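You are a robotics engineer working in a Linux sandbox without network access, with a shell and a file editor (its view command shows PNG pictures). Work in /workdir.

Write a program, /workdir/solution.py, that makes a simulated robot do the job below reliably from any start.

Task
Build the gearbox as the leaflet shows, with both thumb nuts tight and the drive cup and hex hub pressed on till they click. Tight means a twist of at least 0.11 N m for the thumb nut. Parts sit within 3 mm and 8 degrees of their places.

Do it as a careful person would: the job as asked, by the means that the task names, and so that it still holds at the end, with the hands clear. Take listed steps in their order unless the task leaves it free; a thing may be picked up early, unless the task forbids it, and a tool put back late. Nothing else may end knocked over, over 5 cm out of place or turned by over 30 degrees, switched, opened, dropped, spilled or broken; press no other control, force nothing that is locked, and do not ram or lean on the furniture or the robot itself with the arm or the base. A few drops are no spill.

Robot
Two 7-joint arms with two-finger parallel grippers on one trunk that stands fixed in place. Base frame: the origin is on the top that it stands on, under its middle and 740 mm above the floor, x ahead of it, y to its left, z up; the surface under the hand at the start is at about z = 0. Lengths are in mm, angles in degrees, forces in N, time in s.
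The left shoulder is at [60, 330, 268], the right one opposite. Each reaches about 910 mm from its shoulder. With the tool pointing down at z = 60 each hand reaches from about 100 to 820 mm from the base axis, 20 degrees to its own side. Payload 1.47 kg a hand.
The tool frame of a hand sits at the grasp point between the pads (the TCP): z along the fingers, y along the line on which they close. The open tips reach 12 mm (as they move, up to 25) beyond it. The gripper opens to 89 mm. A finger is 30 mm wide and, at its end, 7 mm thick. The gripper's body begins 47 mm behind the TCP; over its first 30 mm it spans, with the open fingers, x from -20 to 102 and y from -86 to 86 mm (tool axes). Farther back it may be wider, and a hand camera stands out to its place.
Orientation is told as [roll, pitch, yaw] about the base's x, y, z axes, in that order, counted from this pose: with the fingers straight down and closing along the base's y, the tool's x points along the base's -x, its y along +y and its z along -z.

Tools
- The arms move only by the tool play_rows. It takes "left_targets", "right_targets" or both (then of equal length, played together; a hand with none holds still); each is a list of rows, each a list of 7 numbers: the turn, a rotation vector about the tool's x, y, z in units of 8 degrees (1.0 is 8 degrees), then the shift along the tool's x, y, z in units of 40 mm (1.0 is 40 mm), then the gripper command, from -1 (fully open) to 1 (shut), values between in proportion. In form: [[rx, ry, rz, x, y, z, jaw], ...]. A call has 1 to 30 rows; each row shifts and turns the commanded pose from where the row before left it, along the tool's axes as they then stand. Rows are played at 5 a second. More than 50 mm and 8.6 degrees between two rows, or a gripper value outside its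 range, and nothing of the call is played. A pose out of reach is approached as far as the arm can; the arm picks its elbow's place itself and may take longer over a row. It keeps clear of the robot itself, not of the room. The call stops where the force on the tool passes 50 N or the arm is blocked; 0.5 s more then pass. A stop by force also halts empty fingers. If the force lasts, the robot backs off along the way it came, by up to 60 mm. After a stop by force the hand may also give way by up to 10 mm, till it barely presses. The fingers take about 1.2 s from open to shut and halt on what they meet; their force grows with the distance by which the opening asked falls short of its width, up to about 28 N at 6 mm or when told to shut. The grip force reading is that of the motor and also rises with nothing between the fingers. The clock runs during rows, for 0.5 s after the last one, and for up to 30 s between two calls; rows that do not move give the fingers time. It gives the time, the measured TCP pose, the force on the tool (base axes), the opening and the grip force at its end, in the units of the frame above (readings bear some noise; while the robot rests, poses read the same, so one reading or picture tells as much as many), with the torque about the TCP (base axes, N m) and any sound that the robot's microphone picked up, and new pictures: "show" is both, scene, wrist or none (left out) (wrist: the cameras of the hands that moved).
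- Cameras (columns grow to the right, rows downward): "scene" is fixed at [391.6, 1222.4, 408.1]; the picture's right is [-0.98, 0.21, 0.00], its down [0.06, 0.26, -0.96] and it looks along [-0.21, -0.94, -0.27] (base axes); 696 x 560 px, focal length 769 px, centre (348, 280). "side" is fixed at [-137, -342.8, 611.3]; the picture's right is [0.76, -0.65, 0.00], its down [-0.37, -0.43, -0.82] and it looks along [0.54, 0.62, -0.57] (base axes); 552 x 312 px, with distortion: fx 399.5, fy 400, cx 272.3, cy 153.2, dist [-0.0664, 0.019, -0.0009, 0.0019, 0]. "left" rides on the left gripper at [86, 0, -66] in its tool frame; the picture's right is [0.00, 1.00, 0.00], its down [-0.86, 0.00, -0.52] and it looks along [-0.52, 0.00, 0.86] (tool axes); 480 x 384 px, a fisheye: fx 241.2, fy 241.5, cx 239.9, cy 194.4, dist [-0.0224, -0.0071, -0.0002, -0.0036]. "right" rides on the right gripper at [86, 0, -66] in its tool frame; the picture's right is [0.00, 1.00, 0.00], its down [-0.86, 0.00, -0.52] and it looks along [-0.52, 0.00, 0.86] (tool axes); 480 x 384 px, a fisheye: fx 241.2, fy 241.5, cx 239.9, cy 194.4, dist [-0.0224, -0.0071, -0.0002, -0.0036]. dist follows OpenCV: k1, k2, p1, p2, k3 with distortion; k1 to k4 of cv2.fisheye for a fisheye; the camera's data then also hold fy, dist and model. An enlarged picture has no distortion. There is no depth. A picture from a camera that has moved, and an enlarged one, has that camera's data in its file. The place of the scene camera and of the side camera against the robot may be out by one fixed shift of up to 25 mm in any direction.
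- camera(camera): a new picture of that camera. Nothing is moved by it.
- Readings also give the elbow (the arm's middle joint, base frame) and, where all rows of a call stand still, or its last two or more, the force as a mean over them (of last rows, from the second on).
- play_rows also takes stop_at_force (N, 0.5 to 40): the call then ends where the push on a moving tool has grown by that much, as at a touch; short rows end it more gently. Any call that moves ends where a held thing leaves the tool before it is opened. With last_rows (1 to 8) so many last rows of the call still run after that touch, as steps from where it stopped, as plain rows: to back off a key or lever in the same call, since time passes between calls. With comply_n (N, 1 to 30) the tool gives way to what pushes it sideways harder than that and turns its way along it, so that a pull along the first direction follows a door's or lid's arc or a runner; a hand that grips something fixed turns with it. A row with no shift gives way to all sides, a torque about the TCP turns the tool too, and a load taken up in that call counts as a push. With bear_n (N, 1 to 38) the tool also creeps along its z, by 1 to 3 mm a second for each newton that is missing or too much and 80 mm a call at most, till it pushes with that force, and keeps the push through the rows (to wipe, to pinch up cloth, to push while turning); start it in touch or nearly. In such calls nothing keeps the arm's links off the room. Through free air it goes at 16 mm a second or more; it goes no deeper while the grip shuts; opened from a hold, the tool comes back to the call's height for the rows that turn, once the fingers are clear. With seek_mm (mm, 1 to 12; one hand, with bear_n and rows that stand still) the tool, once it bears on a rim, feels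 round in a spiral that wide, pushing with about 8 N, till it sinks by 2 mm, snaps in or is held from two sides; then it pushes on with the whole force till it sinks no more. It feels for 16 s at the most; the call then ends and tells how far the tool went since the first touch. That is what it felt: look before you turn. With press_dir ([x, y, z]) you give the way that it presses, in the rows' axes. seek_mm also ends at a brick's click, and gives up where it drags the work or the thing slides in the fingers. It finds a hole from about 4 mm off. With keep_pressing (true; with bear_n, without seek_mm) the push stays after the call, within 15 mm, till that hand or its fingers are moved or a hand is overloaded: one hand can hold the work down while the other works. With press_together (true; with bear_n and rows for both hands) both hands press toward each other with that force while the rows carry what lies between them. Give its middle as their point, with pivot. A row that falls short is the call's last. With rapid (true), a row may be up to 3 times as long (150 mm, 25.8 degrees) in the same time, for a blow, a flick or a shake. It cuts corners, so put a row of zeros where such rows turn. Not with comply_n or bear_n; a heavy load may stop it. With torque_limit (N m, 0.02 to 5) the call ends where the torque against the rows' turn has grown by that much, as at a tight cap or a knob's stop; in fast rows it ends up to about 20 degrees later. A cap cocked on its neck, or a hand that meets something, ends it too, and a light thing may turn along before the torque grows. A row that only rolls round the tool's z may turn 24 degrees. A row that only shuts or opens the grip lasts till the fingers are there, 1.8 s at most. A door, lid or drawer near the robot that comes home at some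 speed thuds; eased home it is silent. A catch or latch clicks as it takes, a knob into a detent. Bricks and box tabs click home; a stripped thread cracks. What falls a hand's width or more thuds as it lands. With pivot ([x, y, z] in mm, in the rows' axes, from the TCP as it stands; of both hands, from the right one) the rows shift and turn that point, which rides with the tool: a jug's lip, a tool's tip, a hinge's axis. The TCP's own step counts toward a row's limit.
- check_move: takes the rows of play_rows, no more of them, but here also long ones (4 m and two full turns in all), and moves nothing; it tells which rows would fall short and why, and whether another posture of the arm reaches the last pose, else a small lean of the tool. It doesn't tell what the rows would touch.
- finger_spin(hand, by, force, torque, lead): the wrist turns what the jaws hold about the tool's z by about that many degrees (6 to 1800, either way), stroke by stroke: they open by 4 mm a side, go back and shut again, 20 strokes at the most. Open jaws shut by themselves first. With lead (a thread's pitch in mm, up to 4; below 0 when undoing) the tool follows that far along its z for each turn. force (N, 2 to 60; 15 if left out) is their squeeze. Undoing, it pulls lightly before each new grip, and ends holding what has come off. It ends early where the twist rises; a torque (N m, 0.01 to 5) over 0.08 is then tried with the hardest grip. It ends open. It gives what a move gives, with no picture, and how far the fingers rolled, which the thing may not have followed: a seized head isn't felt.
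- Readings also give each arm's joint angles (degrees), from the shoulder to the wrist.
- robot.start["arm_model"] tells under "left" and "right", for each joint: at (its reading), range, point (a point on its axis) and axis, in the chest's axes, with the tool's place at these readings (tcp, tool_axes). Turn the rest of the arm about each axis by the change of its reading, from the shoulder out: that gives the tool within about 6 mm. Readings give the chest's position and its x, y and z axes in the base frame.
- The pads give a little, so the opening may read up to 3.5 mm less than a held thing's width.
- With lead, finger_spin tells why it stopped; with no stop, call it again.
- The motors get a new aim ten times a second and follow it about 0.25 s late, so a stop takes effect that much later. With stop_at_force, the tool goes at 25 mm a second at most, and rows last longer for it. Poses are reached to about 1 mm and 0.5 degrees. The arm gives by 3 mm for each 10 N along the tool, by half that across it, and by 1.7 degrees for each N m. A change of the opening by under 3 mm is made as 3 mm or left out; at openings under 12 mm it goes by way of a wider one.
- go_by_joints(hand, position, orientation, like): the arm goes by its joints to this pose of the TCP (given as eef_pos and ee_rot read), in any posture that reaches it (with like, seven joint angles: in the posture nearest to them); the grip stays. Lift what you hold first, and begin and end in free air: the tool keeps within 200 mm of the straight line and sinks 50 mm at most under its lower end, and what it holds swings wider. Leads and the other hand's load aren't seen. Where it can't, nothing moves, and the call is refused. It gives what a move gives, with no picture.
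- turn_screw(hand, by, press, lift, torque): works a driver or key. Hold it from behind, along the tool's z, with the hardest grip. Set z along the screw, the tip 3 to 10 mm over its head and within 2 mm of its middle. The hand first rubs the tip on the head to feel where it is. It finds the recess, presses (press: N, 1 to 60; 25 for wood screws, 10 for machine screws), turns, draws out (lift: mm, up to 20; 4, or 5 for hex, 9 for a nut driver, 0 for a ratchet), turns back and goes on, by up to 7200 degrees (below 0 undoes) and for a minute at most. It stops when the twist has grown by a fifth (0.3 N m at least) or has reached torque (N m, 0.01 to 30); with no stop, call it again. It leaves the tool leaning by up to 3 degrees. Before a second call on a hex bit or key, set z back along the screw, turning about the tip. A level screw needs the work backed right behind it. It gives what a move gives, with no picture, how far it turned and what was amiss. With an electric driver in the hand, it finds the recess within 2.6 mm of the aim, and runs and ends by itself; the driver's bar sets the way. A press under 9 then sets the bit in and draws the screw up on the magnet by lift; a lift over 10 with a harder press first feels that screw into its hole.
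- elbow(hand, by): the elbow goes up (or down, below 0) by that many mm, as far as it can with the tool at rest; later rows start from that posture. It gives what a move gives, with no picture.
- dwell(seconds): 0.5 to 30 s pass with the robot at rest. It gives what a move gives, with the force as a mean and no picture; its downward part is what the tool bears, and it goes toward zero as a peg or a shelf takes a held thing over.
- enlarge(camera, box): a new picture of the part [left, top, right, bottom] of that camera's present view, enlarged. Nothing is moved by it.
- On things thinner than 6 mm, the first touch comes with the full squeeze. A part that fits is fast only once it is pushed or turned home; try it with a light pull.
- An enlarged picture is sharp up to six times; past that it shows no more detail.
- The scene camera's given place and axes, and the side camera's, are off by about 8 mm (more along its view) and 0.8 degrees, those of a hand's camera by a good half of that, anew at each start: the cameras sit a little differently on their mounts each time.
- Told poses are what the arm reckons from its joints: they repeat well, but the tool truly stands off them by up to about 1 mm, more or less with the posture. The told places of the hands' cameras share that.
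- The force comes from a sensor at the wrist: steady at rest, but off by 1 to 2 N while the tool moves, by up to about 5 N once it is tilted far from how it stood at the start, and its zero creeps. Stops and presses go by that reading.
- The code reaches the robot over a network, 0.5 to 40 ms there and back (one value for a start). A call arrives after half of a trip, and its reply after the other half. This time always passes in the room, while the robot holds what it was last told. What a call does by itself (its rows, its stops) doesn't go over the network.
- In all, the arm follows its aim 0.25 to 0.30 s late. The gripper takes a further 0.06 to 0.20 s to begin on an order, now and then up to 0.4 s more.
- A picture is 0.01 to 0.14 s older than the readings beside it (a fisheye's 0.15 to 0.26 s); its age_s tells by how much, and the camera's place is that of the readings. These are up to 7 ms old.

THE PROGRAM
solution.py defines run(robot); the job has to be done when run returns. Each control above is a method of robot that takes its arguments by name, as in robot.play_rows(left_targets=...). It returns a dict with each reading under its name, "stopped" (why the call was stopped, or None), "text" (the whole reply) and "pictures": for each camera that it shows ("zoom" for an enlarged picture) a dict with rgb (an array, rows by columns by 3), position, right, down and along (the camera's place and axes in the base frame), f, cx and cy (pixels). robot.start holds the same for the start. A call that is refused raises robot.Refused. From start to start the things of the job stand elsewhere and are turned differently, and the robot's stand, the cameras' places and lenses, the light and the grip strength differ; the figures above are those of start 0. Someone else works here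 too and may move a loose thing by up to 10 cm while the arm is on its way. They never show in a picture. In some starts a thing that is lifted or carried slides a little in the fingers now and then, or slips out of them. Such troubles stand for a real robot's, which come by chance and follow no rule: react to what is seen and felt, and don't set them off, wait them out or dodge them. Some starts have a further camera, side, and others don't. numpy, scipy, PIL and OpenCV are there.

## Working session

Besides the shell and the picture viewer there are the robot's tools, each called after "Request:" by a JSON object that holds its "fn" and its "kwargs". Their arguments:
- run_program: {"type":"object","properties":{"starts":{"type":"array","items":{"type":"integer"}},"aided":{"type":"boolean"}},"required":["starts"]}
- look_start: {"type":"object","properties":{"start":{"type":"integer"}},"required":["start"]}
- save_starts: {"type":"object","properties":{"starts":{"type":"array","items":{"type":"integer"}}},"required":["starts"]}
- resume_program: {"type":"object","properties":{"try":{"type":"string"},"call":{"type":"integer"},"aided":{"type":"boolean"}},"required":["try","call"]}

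Start 0 reads:
time_s: 0.0
left_eef_pos: [68.3, 730.2, 247.9]
left_ee_rot: [-0.1, 0.0, 0.0]
left_force: [0.0, 0.0, 0.0]
left_ft_torque: [0.0, 0.0, 0.0]
left_grip_width: 88.7
left_grasp_force: 0.1
left_joint angles: [-87.4, -13.9, -1.3, 128.2, -0.4, 65.8, 91.5]
left_elbow: [58.0, 311.0, 565.1]
right_eef_pos: [461.7, 28.7, 277.1]
right_ee_rot: [0.1, -0.1, -0.1]
right_force: [0.0, 0.0, 0.0]
right_ft_torque: [0.0, 0.0, 0.0]
right_grip_width: 88.7
right_grasp_force: 0.1
right_joint angles: [36.2, 11.9, 6.3, 94.3, -1.4, 73.8, -137.2]
right_elbow: [146.0, -260.0, 543.9]
chest position: [0.1, 0.0, 267.8]
chest axes: [[1.0, 0.0, 0.0], [0.0, 1.0, 0.0], [0.0, 0.0, 1.0]]
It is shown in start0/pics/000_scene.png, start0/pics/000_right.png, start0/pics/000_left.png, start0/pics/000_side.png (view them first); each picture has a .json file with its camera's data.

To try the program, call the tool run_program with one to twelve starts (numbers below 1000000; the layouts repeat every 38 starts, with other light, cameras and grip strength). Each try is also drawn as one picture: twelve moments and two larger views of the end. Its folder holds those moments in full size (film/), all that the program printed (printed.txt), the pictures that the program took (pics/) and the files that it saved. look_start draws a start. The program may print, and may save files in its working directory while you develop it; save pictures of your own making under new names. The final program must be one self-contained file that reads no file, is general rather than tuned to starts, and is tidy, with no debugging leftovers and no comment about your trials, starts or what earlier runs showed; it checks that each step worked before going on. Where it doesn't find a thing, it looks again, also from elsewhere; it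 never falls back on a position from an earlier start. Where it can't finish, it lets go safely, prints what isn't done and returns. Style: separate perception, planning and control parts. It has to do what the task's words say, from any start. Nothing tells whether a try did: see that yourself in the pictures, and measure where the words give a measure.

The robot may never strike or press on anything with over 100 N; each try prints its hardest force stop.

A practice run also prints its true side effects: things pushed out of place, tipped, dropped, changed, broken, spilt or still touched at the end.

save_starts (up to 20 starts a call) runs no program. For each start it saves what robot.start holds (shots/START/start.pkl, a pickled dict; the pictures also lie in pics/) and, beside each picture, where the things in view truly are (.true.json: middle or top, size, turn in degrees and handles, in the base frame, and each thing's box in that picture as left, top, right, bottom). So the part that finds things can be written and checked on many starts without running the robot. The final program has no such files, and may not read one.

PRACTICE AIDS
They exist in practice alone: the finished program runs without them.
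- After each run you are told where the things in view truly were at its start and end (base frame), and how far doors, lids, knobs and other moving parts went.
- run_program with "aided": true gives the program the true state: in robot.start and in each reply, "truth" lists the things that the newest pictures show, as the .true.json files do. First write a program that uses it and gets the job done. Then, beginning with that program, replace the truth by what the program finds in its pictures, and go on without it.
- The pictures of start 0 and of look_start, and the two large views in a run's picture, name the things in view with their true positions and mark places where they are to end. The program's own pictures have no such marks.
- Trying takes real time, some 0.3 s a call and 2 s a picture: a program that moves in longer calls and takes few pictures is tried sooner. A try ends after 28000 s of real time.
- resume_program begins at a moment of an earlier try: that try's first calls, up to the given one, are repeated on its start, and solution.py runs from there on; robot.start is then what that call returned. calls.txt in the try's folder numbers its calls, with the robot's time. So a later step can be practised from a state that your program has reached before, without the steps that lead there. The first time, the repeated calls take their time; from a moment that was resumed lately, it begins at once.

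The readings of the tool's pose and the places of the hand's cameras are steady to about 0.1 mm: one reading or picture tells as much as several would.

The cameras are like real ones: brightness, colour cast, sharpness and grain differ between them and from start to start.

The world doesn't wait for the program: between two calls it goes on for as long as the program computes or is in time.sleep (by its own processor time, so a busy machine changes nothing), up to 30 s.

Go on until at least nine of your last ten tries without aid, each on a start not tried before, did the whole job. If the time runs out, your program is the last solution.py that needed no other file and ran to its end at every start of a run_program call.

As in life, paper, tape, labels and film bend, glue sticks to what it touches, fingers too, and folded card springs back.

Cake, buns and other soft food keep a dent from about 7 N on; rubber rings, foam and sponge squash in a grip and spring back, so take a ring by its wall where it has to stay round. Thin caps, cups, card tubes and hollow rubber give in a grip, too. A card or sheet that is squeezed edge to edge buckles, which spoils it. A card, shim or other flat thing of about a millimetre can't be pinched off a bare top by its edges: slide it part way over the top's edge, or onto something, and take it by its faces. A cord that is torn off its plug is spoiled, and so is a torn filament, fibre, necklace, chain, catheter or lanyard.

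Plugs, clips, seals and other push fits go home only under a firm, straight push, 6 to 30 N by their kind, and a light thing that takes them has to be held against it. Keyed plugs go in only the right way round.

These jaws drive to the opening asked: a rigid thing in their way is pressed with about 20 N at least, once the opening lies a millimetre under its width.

```bash
cd /workdir; ls -laR . | head -50; cat start0/pics/*.json; nproc; free -g; python3 -V; python3 -c "import cv2, numpy, scipy; print(cv2.__version__, numpy.__version__, scipy.__version__)"
```

```text
.:
total 16
drwxr-xr-x  4 agent agent 4096 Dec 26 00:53 .
drwxr-xr-x 22 root  root  4096 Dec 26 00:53 ..
drwxr-xr-x  2 agent agent 4096 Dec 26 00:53 pics
drwxr-xr-x  3 agent agent 4096 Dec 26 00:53 start0

./pics:
total 8
drwxr-xr-x 2 agent agent 4096 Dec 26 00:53 .
drwxr-xr-x 4 agent agent 4096 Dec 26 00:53 ..

./start0:
total 12
drwxr-xr-x 3 agent agent 4096 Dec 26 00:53 .
drwxr-xr-x 4 agent agent 4096 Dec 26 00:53 ..
drwxr-xr-x 2 agent agent 4096 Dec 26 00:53 pics

./start0/pics:
total 1428
drwxr-xr-x 2 agent agent   4096 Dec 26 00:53 .
drwxr-xr-x 3 agent agent   4096 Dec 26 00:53 ..
-rw-r--r-- 1 agent agent    269 Jan  1  1970 000_left.json
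-rw-r--r-- 1 agent agent 270753 Jan  1  1970 000_left.png
-rw-r--r-- 1 agent agent    272 Jan  1  1970 000_right.json
-rw-r--r-- 1 agent agent 262601 Jan  1  1970 000_right.png
-rw-r--r-- 1 agent agent    195 Jan  1  1970 000_scene.json
-rw-r--r-- 1 agent agent 595168 Jan  1  1970 000_scene.png
-rw-r--r-- 1 agent agent    275 Jan  1  1970 000_side.json
-rw-r--r-- 1 agent agent 297537 Jan  1  1970 000_side.png
{"position": [-17.8, 729.8, 314.0], "right": [0.0026, 1.0, -0.0033], "down": [0.856, -0.0005, 0.5169], "along": [0.5169, -0.0042, -0.856], "f": 241.2, "cx": 239.9, "cy": 194.4, "fy": 241.5, "dist": [-0.0224, -0.0071, -0.0002, -0.0036], "model": "fisheye", "age_s": 0.2}{"position": [375.3, 28.4, 342.6], "right": [0.0032, 1.0, -0.0002], "down": [0.8548, -0.0026, 0.5191], "along": [0.5191, -0.0019, -0.8548], "f": 241.2, "cx": 239.9, "cy": 194.4, "fy": 241.5, "dist": [-0.0224, -0.0071, -0.0002, -0.0036], "model": "fisheye", "age_s": 0.191}{"position": [391.6, 1222.4, 408.1], "right": [-0.9768, 0.214, 0.0], "down": [0.0572, 0.2611, -0.9636], "along": [-0.2063, -0.9413, -0.2673], "f": 769.3, "cx": 348.0, "cy": 280.0, "age_s": 0.076}{"position": [-137.0, -342.8, 611.3], "right": [0.7564, -0.6541, 0.0], "down": [-0.3703, -0.4283, -0.8243], "along": [0.5392, 0.6235, -0.5662], "f": 399.5, "cx": 272.3, "cy": 153.2, "fy": 400.0, "dist": [-0.0664, 0.019, -0.0009, 0.0019, 0], "model": "radial", "age_s": 0.065}2
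               total        used        free      shared  buff/cache   available
Mem:               3           0           3           0           0           3
Swap:              0           0           0
Python 3.13.15
4.12.0 2.3.5 1.16.1
```

View /workdir/start0/pics/000_scene.png

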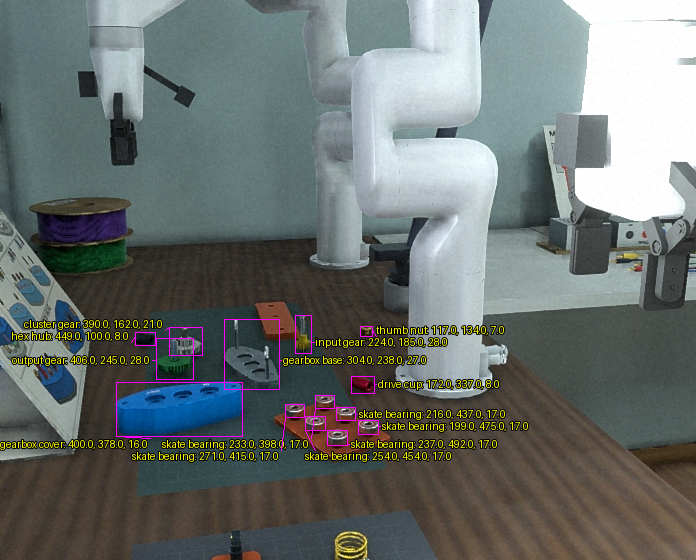

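View /workdir/start0/pics/000_right.png

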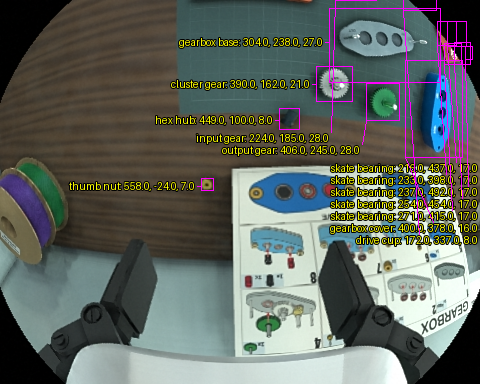

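View /workdir/start0/pics/000_left.png

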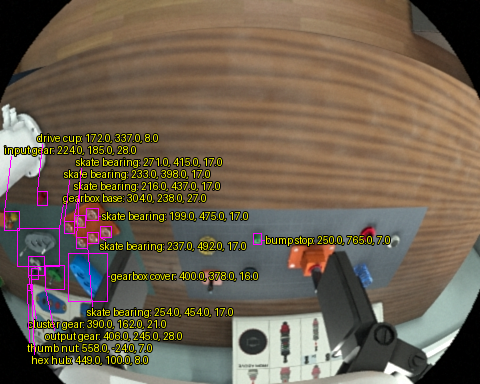

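View /workdir/start0/pics/000_side.png

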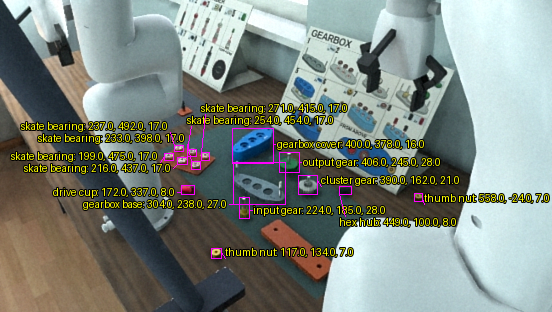

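Request:
{"fn": "save_starts", "kwargs": {"starts": [0,1,2,3,4,5,6,7,8,9,10,11,12,13,14,15,16,17,18,19]}}

```text
shots/0: start.pkl, pics/000_scene.true.json, pics/000_right.true.json, pics/000_left.true.json, pics/000_side.true.json
shots/1: start.pkl, pics/000_scene.true.json, pics/000_right.true.json, pics/000_left.true.json, pics/000_side.true.json
shots/2: start.pkl, pics/000_scene.true.json, pics/000_right.true.json, pics/000_left.true.json, pics/000_side.true.json
shots/3: start.pkl, pics/000_scene.true.json, pics/000_right.true.json, pics/000_left.true.json, pics/000_side.true.json
shots/4: start.pkl, pics/000_scene.true.json, pics/000_right.true.json, pics/000_left.true.json, pics/000_side.true.json
shots/5: start.pkl, pics/000_scene.true.json, pics/000_right.true.json, pics/000_left.true.json, pics/000_side.true.json
shots/6: start.pkl, pics/000_scene.true.json, pics/000_right.true.json, pics/000_left.true.json, pics/000_side.true.json
shots/7: start.pkl, pics/000_scene.true.json, pics/000_right.true.json, pics/000_left.true.json, pics/000_side.true.json
shots/8: start.pkl, pics/000_scene.true.json, pics/000_right.true.json, pics/000_left.true.json, pics/000_side.true.json
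shots/9: start.pkl, pics/000_scene.true.json, pics/000_right.true.json, pics/000_left.true.json, pics/000_side.true.json
shots/10: start.pkl, pics/000_scene.true.json, pics/000_right.true.json, pics/000_left.true.json, pics/000_side.true.json
shots/11: start.pkl, pics/000_scene.true.json, pics/000_right.true.json, pics/000_left.true.json, pics/000_side.true.json
shots/12: start.pkl, pics/000_scene.true.json, pics/000_right.true.json, pics/000_left.true.json, pics/000_side.true.json
shots/13: start.pkl, pics/000_scene.true.json, pics/000_right.true.json, pics/000_left.true.json, pics/000_side.true.json
shots/14: start.pkl, pics/000_scene.true.json, pics/000_right.true.json, pics/000_left.true.json, pics/000_side.true.json
shots/15: start.pkl, pics/000_scene.true.json, pics/000_right.true.json, pics/000_left.true.json, pics/000_side.true.json
shots/16: start.pkl, pics/000_scene.true.json, pics/000_right.true.json, pics/000_left.true.json, pics/000_side.true.json
shots/17: start.pkl, pics/000_scene.true.json, pics/000_right.true.json, pics/000_left.true.json, pics/000_side.true.json
shots/18: start.pkl, pics/000_scene.true.json, pics/000_right.true.json, pics/000_left.true.json, pics/000_side.true.json
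shots/19: start.pkl, pics/000_scene.true.json, pics/000_right.true.json, pics/000_left.true.json, pics/000_side.true.json
```

Request:
{"fn": "save_starts", "kwargs": {"starts": [20,21,22,23,24,25,26,27,28,29,30,31,32,33,34,35,36,37]}}

```text
shots/20: start.pkl, pics/000_scene.true.json, pics/000_right.true.json, pics/000_left.true.json, pics/000_side.true.json
shots/21: start.pkl, pics/000_scene.true.json, pics/000_right.true.json, pics/000_left.true.json, pics/000_side.true.json
shots/22: start.pkl, pics/000_scene.true.json, pics/000_right.true.json, pics/000_left.true.json, pics/000_side.true.json
shots/23: start.pkl, pics/000_scene.true.json, pics/000_right.true.json, pics/000_left.true.json, pics/000_side.true.json
shots/24: start.pkl, pics/000_scene.true.json, pics/000_right.true.json, pics/000_left.true.json, pics/000_side.true.json
shots/25: start.pkl, pics/000_scene.true.json, pics/000_right.true.json, pics/000_left.true.json, pics/000_side.true.json
shots/26: start.pkl, pics/000_scene.true.json, pics/000_right.true.json, pics/000_left.true.json, pics/000_side.true.json
shots/27: start.pkl, pics/000_scene.true.json, pics/000_right.true.json, pics/000_left.true.json, pics/000_side.true.json
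shots/28: start.pkl, pics/000_scene.true.json, pics/000_right.true.json, pics/000_left.true.json, pics/000_side.true.json
shots/29: start.pkl, pics/000_scene.true.json, pics/000_right.true.json, pics/000_left.true.json, pics/000_side.true.json
shots/30: start.pkl, pics/000_scene.true.json, pics/000_right.true.json, pics/000_left.true.json, pics/000_side.true.json
shots/31: start.pkl, pics/000_scene.true.json, pics/000_right.true.json, pics/000_left.true.json, pics/000_side.true.json
shots/32: start.pkl, pics/000_scene.true.json, pics/000_right.true.json, pics/000_left.true.json, pics/000_side.true.json
shots/33: start.pkl, pics/000_scene.true.json, pics/000_right.true.json, pics/000_left.true.json, pics/000_side.true.json
shots/34: start.pkl, pics/000_scene.true.json, pics/000_right.true.json, pics/000_left.true.json, pics/000_side.true.json
shots/35: start.pkl, pics/000_scene.true.json, pics/000_right.true.json, pics/000_left.true.json, pics/000_side.true.json
shots/36: start.pkl, pics/000_scene.true.json, pics/000_right.true.json, pics/000_left.true.json, pics/000_side.true.json
shots/37: start.pkl, pics/000_scene.true.json, pics/000_right.true.json, pics/000_left.true.json, pics/000_side.true.json
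```

```bash
cd /workdir; ls -R shots/0; cat shots/0/pics/000_scene.true.json; echo; cat shots/0/pics/000_left.true.json; python3 -c "
import pickle
s=pickle.load(open('shots/0/start.pkl','rb'))
for k,v in s.items():
    if k=='pictures':
        for c,p in v.items(): print(c,{a:(b if a!='rgb' else b.shape) for a,b in p.items()})
    else: print(k,repr(v))
"
```

```text
shots/0:
pics
start.pkl

shots/0/pics:
000_left.json
000_left.png
000_left.true.json
000_right.json
000_right.png
000_right.true.json
000_scene.json
000_scene.png
000_scene.true.json
000_side.json
000_side.png
000_side.true.json
{"time_s": 0.0, "things": [{"name": "gearbox base", "centre": [304.0, 238.0, 27.0], "size": [144.0, 58.0, 54.0], "yaw": -77.0, "tilt": 0, "foot_top_z": [0.0, 54.0], "box": [224, 319, 279, 389]}, {"name": "skate bearing", "centre": [199.0, 475.0, 17.0], "size": [22.0, 22.0, 7.0], "yaw": -66.0, "tilt": 0, "foot_top_z": [13.0, 20.0], "box": [358, 420, 378, 434]}, {"name": "skate bearing", "centre": [216.0, 437.0, 17.0], "size": [22.0, 22.0, 7.0], "yaw": -66.0, "tilt": 0, "foot_top_z": [13.0, 20.0], "box": [336, 407, 355, 420]}, {"name": "skate bearing", "centre": [233.0, 398.0, 17.0], "size": [22.0, 22.0, 7.0], "yaw": -66.0, "tilt": 0, "foot_top_z": [13.0, 20.0], "box": [315, 395, 334, 408]}, {"name": "skate bearing", "centre": [237.0, 492.0, 17.0], "size": [22.0, 22.0, 7.0], "yaw": -66.0, "tilt": 0, "foot_top_z": [13.0, 20.0], "box": [327, 430, 347, 445]}, {"name": "skate bearing", "centre": [254.0, 454.0, 17.0], "size": [22.0, 22.0, 7.0], "yaw": -66.0, "tilt": 0, "foot_top_z": [13.0, 20.0], "box": [305, 416, 325, 430]}, {"name": "skate bearing", "centre": [271.0, 415.0, 17.0], "size": [22.0, 22.0, 7.0], "yaw": -66.0, "tilt": 0, "foot_top_z": [13.0, 20.0], "box": [285, 404, 304, 417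]}, {"name": "input gear", "centre": [224.0, 185.0, 28.0], "size": [19.0, 19.0, 55.0], "yaw": 62.0, "tilt": 0, "foot_top_z": [0.0, 55.0], "box": [295, 315, 311, 353]}, {"name": "cluster gear", "centre": [390.0, 162.0, 21.0], "size": [42.0, 42.0, 42.0], "yaw": 3.0, "tilt": 0, "foot_top_z": [0.0, 42.0], "box": [169, 327, 202, 355]}, {"name": "output gear", "centre": [406.0, 245.0, 28.0], "size": [44.0, 44.0, 55.0], "yaw": -132.0, "tilt": 0, "foot_top_z": [0.0, 55.0], "box": [156, 338, 193, 379]}, {"name": "gearbox cover", "centre": [400.0, 378.0, 16.0], "size": [144.0, 58.0, 33.0], "yaw": 10.0, "tilt": 0, "foot_top_z": [0.0, 33.0], "box": [116, 382, 242, 436]}, {"name": "thumb nut", "centre": [558.0, -24.0, 7.0], "size": [18.0, 18.0, 13.0], "yaw": 44.0, "tilt": 0, "foot_top_z": [0.0, 13.0]}, {"name": "thumb nut", "centre": [117.0, 134.0, 7.0], "size": [18.0, 18.0, 13.0], "yaw": 76.0, "tilt": 0, "foot_top_z": [0.0, 13.0], "box": [360, 326, 372, 336]}, {"name": "drive cup", "centre": [172.0, 337.0, 8.0], "size": [16.0, 16.0, 26.0], "yaw": -54.0, "tilt": 90, "foot_top_z": [0.0, 16.0], "box": [351, 376, 374, 393]}, {"name": "hex hub", "centre": [449.0, 100.0, 8.0], "size": [20.0, 17.0, 24.0], "yaw": 61.0, "tilt": 88, "foot_top_z": [0.0, 17.0], "box": [135, 332, 155, 345]}, {"name": "bump stop", "centre": [250.0, 765.0, 7.0], "size": [13.0, 13.0, 13.0], "yaw": -90.0, "tilt": 0, "foot_top_z": [0.0, 13.0]}]}
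{"time_s": 0.0, "things": [{"name": "gearbox base", "centre": [304.0, 238.0, 27.0], "size": [144.0, 58.0, 54.0], "yaw": -77.0, "tilt": 0, "foot_top_z": [0.0, 54.0], "box": [17, 228, 59, 266]}, {"name": "skate bearing", "centre": [199.0, 475.0, 17.0], "size": [22.0, 22.0, 7.0], "yaw": -66.0, "tilt": 0, "foot_top_z": [13.0, 20.0], "box": [86, 208, 98, 220]}, {"name": "skate bearing", "centre": [216.0, 437.0, 17.0], "size": [22.0, 22.0, 7.0], "yaw": -66.0, "tilt": 0, "foot_top_z": [13.0, 20.0], "box": [74, 215, 85, 227]}, {"name": "skate bearing", "centre": [233.0, 398.0, 17.0], "size": [22.0, 22.0, 7.0], "yaw": -66.0, "tilt": 0, "foot_top_z": [13.0, 20.0], "box": [64, 221, 74, 233]}, {"name": "skate bearing", "centre": [237.0, 492.0, 17.0], "size": [22.0, 22.0, 7.0], "yaw": -66.0, "tilt": 0, "foot_top_z": [13.0, 20.0], "box": [100, 226, 111, 237]}, {"name": "skate bearing", "centre": [254.0, 454.0, 17.0], "size": [22.0, 22.0, 7.0], "yaw": -66.0, "tilt": 0, "foot_top_z": [13.0, 20.0], "box": [87, 232, 98, 243]}, {"name": "skate bearing", "centre": [271.0, 415.0, 17.0], "size": [22.0, 22.0, 7.0], "yaw": -66.0, "tilt": 0, "foot_top_z": [13.0, 20.0], "box": [76, 237, 87, 248]}, {"name": "input gear", "centre": [224.0, 185.0, 28.0], "size": [19.0, 19.0, 55.0], "yaw": 62.0, "tilt": 0, "foot_top_z": [0.0, 55.0], "box": [4, 211, 19, 230]}, {"name": "cluster gear", "centre": [390.0, 162.0, 21.0], "size": [42.0, 42.0, 42.0], "yaw": 3.0, "tilt": 0, "foot_top_z": [0.0, 42.0], "box": [28, 256, 44, 275]}, {"name": "output gear", "centre": [406.0, 245.0, 28.0], "size": [44.0, 44.0, 55.0], "yaw": -132.0, "tilt": 0, "foot_top_z": [0.0, 55.0], "box": [45, 265, 64, 289]}, {"name": "gearbox cover", "centre": [400.0, 378.0, 16.0], "size": [144.0, 58.0, 33.0], "yaw": 10.0, "tilt": 0, "foot_top_z":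 [0.0, 33.0], "box": [68, 253, 107, 301]}, {"name": "thumb nut", "centre": [558.0, -24.0, 7.0], "size": [18.0, 18.0, 13.0], "yaw": 44.0, "tilt": 0, "foot_top_z": [0.0, 13.0], "box": [27, 284, 32, 290]}, {"name": "thumb nut", "centre": [117.0, 134.0, 7.0], "size": [18.0, 18.0, 13.0], "yaw": 76.0, "tilt": 0, "foot_top_z": [0.0, 13.0]}, {"name": "drive cup", "centre": [172.0, 337.0, 8.0], "size": [16.0, 16.0, 26.0], "yaw": -54.0, "tilt": 90, "foot_top_z": [0.0, 16.0], "box": [37, 191, 47, 205]}, {"name": "hex hub", "centre": [449.0, 100.0, 8.0], "size": [20.0, 17.0, 24.0], "yaw": 61.0, "tilt": 88, "foot_top_z": [0.0, 17.0], "box": [31, 268, 38, 279]}, {"name": "bump stop", "centre": [250.0, 765.0, 7.0], "size": [13.0, 13.0, 13.0], "yaw": -90.0, "tilt": 0, "foot_top_z": [0.0, 13.0], "box": [253, 233, 261, 244]}]}stopped None
text 'time_s: 0.0\nleft_eef_pos: [68.3, 730.2, 247.9]\nleft_ee_rot: [-0.1, 0.0, 0.0]\nleft_force: [0.0, 0.0, 0.0]\nleft_ft_torque: [0.0, 0.0, 0.0]\nleft_grip_width: 88.7\nleft_grasp_force: 0.1\nleft_joint angles: [-87.4, -13.9, -1.3, 128.2, -0.4, 65.8, 91.5]\nleft_elbow: [58.0, 311.0, 565.1]\nright_eef_pos: [461.7, 28.7, 277.1]\nright_ee_rot: [0.1, -0.1, -0.1]\nright_force: [0.0, 0.0, 0.0]\nright_ft_torque: [0.0, 0.0, 0.0]\nright_grip_width: 88.7\nright_grasp_force: 0.1\nright_joint angles: [36.2, 11.9, 6.3, 94.3, -1.4, 73.8, -137.2]\nright_elbow: [146.0, -260.0, 543.9]\nchest position: [0.1, 0.0, 267.8]\nchest axes: [[1.0, 0.0, 0.0], [0.0, 1.0, 0.0], [0.0, 0.0, 1.0]]'
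time_s 0.0
left_eef_pos [68.3, 730.2, 247.9]
left_ee_rot [-0.1, 0.0, 0.0]
left_force [0.0, 0.0, 0.0]
left_ft_torque [0.0, 0.0, 0.0]
left_grip_width 88.7
left_grasp_force 0.1
left_joint angles [-87.4, -13.9, -1.3, 128.2, -0.4, 65.8, 91.5]
left_elbow [58.0, 311.0, 565.1]
right_eef_pos [461.7, 28.7, 277.1]
right_ee_rot [0.1, -0.1, -0.1]
right_force [0.0, 0.0, 0.0]
right_ft_torque [0.0, 0.0, 0.0]
right_grip_width 88.7
right_grasp_force 0.1
right_joint angles [36.2, 11.9, 6.3, 94.3, -1.4, 73.8, -137.2]
right_elbow [146.0, -260.0, 543.9]
chest position [0.1, 0.0, 267.8]
chest axes [[1.0, 0.0, 0.0], [0.0, 1.0, 0.0], [0.0, 0.0, 1.0]]
scene {'position': array([ 391.6, 1222.4,  408.1]), 'right': array([-0.9768,  0.214 ,  0.    ]), 'down': array([ 0.0572,  0.2611, -0.9636]), 'along': array([-0.2063, -0.9413, -0.2673]), 'f': 769.3, 'cx': 348.0, 'cy': 280.0, 'age_s': 0.076, 'rgb': (560, 696, 3)}
right {'position': array([375.3,  28.4, 342.6]), 'right': array([ 3.2e-03,  1.0e+00, -2.0e-04]), 'down': array([ 0.8548, -0.0026,  0.5191]), 'along': array([ 0.5191, -0.0019, -0.8548]), 'f': 241.2, 'cx': 239.9, 'cy': 194.4, 'fy': 241.5, 'dist': array([-0.0224, -0.0071, -0.0002, -0.0036]), 'model': 'fisheye', 'age_s': 0.191, 'rgb': (384, 480, 3)}
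left {'position': array([-17.8, 729.8, 314. ]), 'right': array([ 0.0026,  1.    , -0.0033]), 'down': array([ 8.560e-01, -5.000e-04,  5.169e-01]), 'along': array([ 0.5169, -0.0042, -0.856 ]), 'f': 241.2, 'cx': 239.9, 'cy': 194.4, 'fy': 241.5, 'dist': array([-0.0224, -0.0071, -0.0002, -0.0036]), 'model': 'fisheye', 'age_s': 0.2, 'rgb': (384, 480, 3)}
side {'position': array([-137. , -342.8,  611.3]), 'right': array([ 0.7564, -0.6541,  0.    ]), 'down': array([-0.3703, -0.4283, -0.8243]), 'along': array([ 0.5392,  0.6235, -0.5662]), 'f': 399.5, 'cx': 272.3, 'cy': 153.2, 'fy': 400.0, 'dist': array([-0.0664,  0.019 , -0.0009,  0.0019,  0.    ]), 'model': 'radial', 'age_s': 0.065, 'rgb': (312, 552, 3)}
arm_model {'left': {'at': [-87.36, -13.92, -1.32, 128.18, -0.37, 65.79, 91.48], 'range': [[-175.0, 175.0], [-116.0, 118.0], [-175.0, 175.0], [-3.0, 181.0], [-175.0, 175.0], [-95.0, 178.0], [-175.0, 175.0]], 'point': [[60.0, 330.0, 0.0], [60.0, 330.0, 0.0], [56.8, 259.6, 284.4], [57.9, 310.5, 297.1], [66.4, 654.5, 226.9], [66.4, 654.5, 226.9], [68.4, 730.4, 129.9]], 'axis': [[0.0, 0.0, -1.0], [-0.9989, 0.046, 0.0], [0.0111, 0.2403, -0.9706], [-0.9997, 0.0237, -0.0055], [-0.0239, -0.9113, 0.411], [-0.9997, 0.0264, 0.0004], [0.0004, 0.0011, 1.0]], 'slides': [False, False, False, False, False, False, False], 'tcp': [68.3, 730.2, -19.9], 'tool_axes': [[-1.0, 0.0007, 0.0004], [0.0007, 1.0, -0.0011], [-0.0004, -0.0011, -1.0]]}, 'right': {'at': [36.16, 11.87, 6.31, 94.26, -1.36, 73.78, -137.19], 'range': [[-175.0, 175.0], [-116.0, 118.0], [-175.0, 175.0], [-3.0, 181.0], [-175.0, 175.0], [-95.0, 178.0], [-175.0, 175.0]], 'point': [[60.0, -330.0, 0.0], [60.0, -330.0, 0.0], [108.7, -294.4, 286.8], [146.5, -259.6, 276.0], [405.3, -23.2, 255.7], [405.3, -23.2, 255.7], [461.3, 28.6, 158.9]],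 'axis': [[0.0, 0.0, 1.0], [-0.5901, 0.8073, 0.0], [0.1661, 0.1214, 0.9786], [-0.6734, 0.7389, 0.0226], [0.706, 0.6519, -0.2767], [-0.6784, 0.7347, -0.0002], [0.0022, 0.0017, -1.0]], 'slides': [False, False, False, False, False, False, False], 'tcp': [461.7, 28.8, 9.1], 'tool_axes': [[-1.0, 0.0015, -0.0022], [0.0015, 1.0, 0.0018], [0.0022, 0.0017, -1.0]]}}
```

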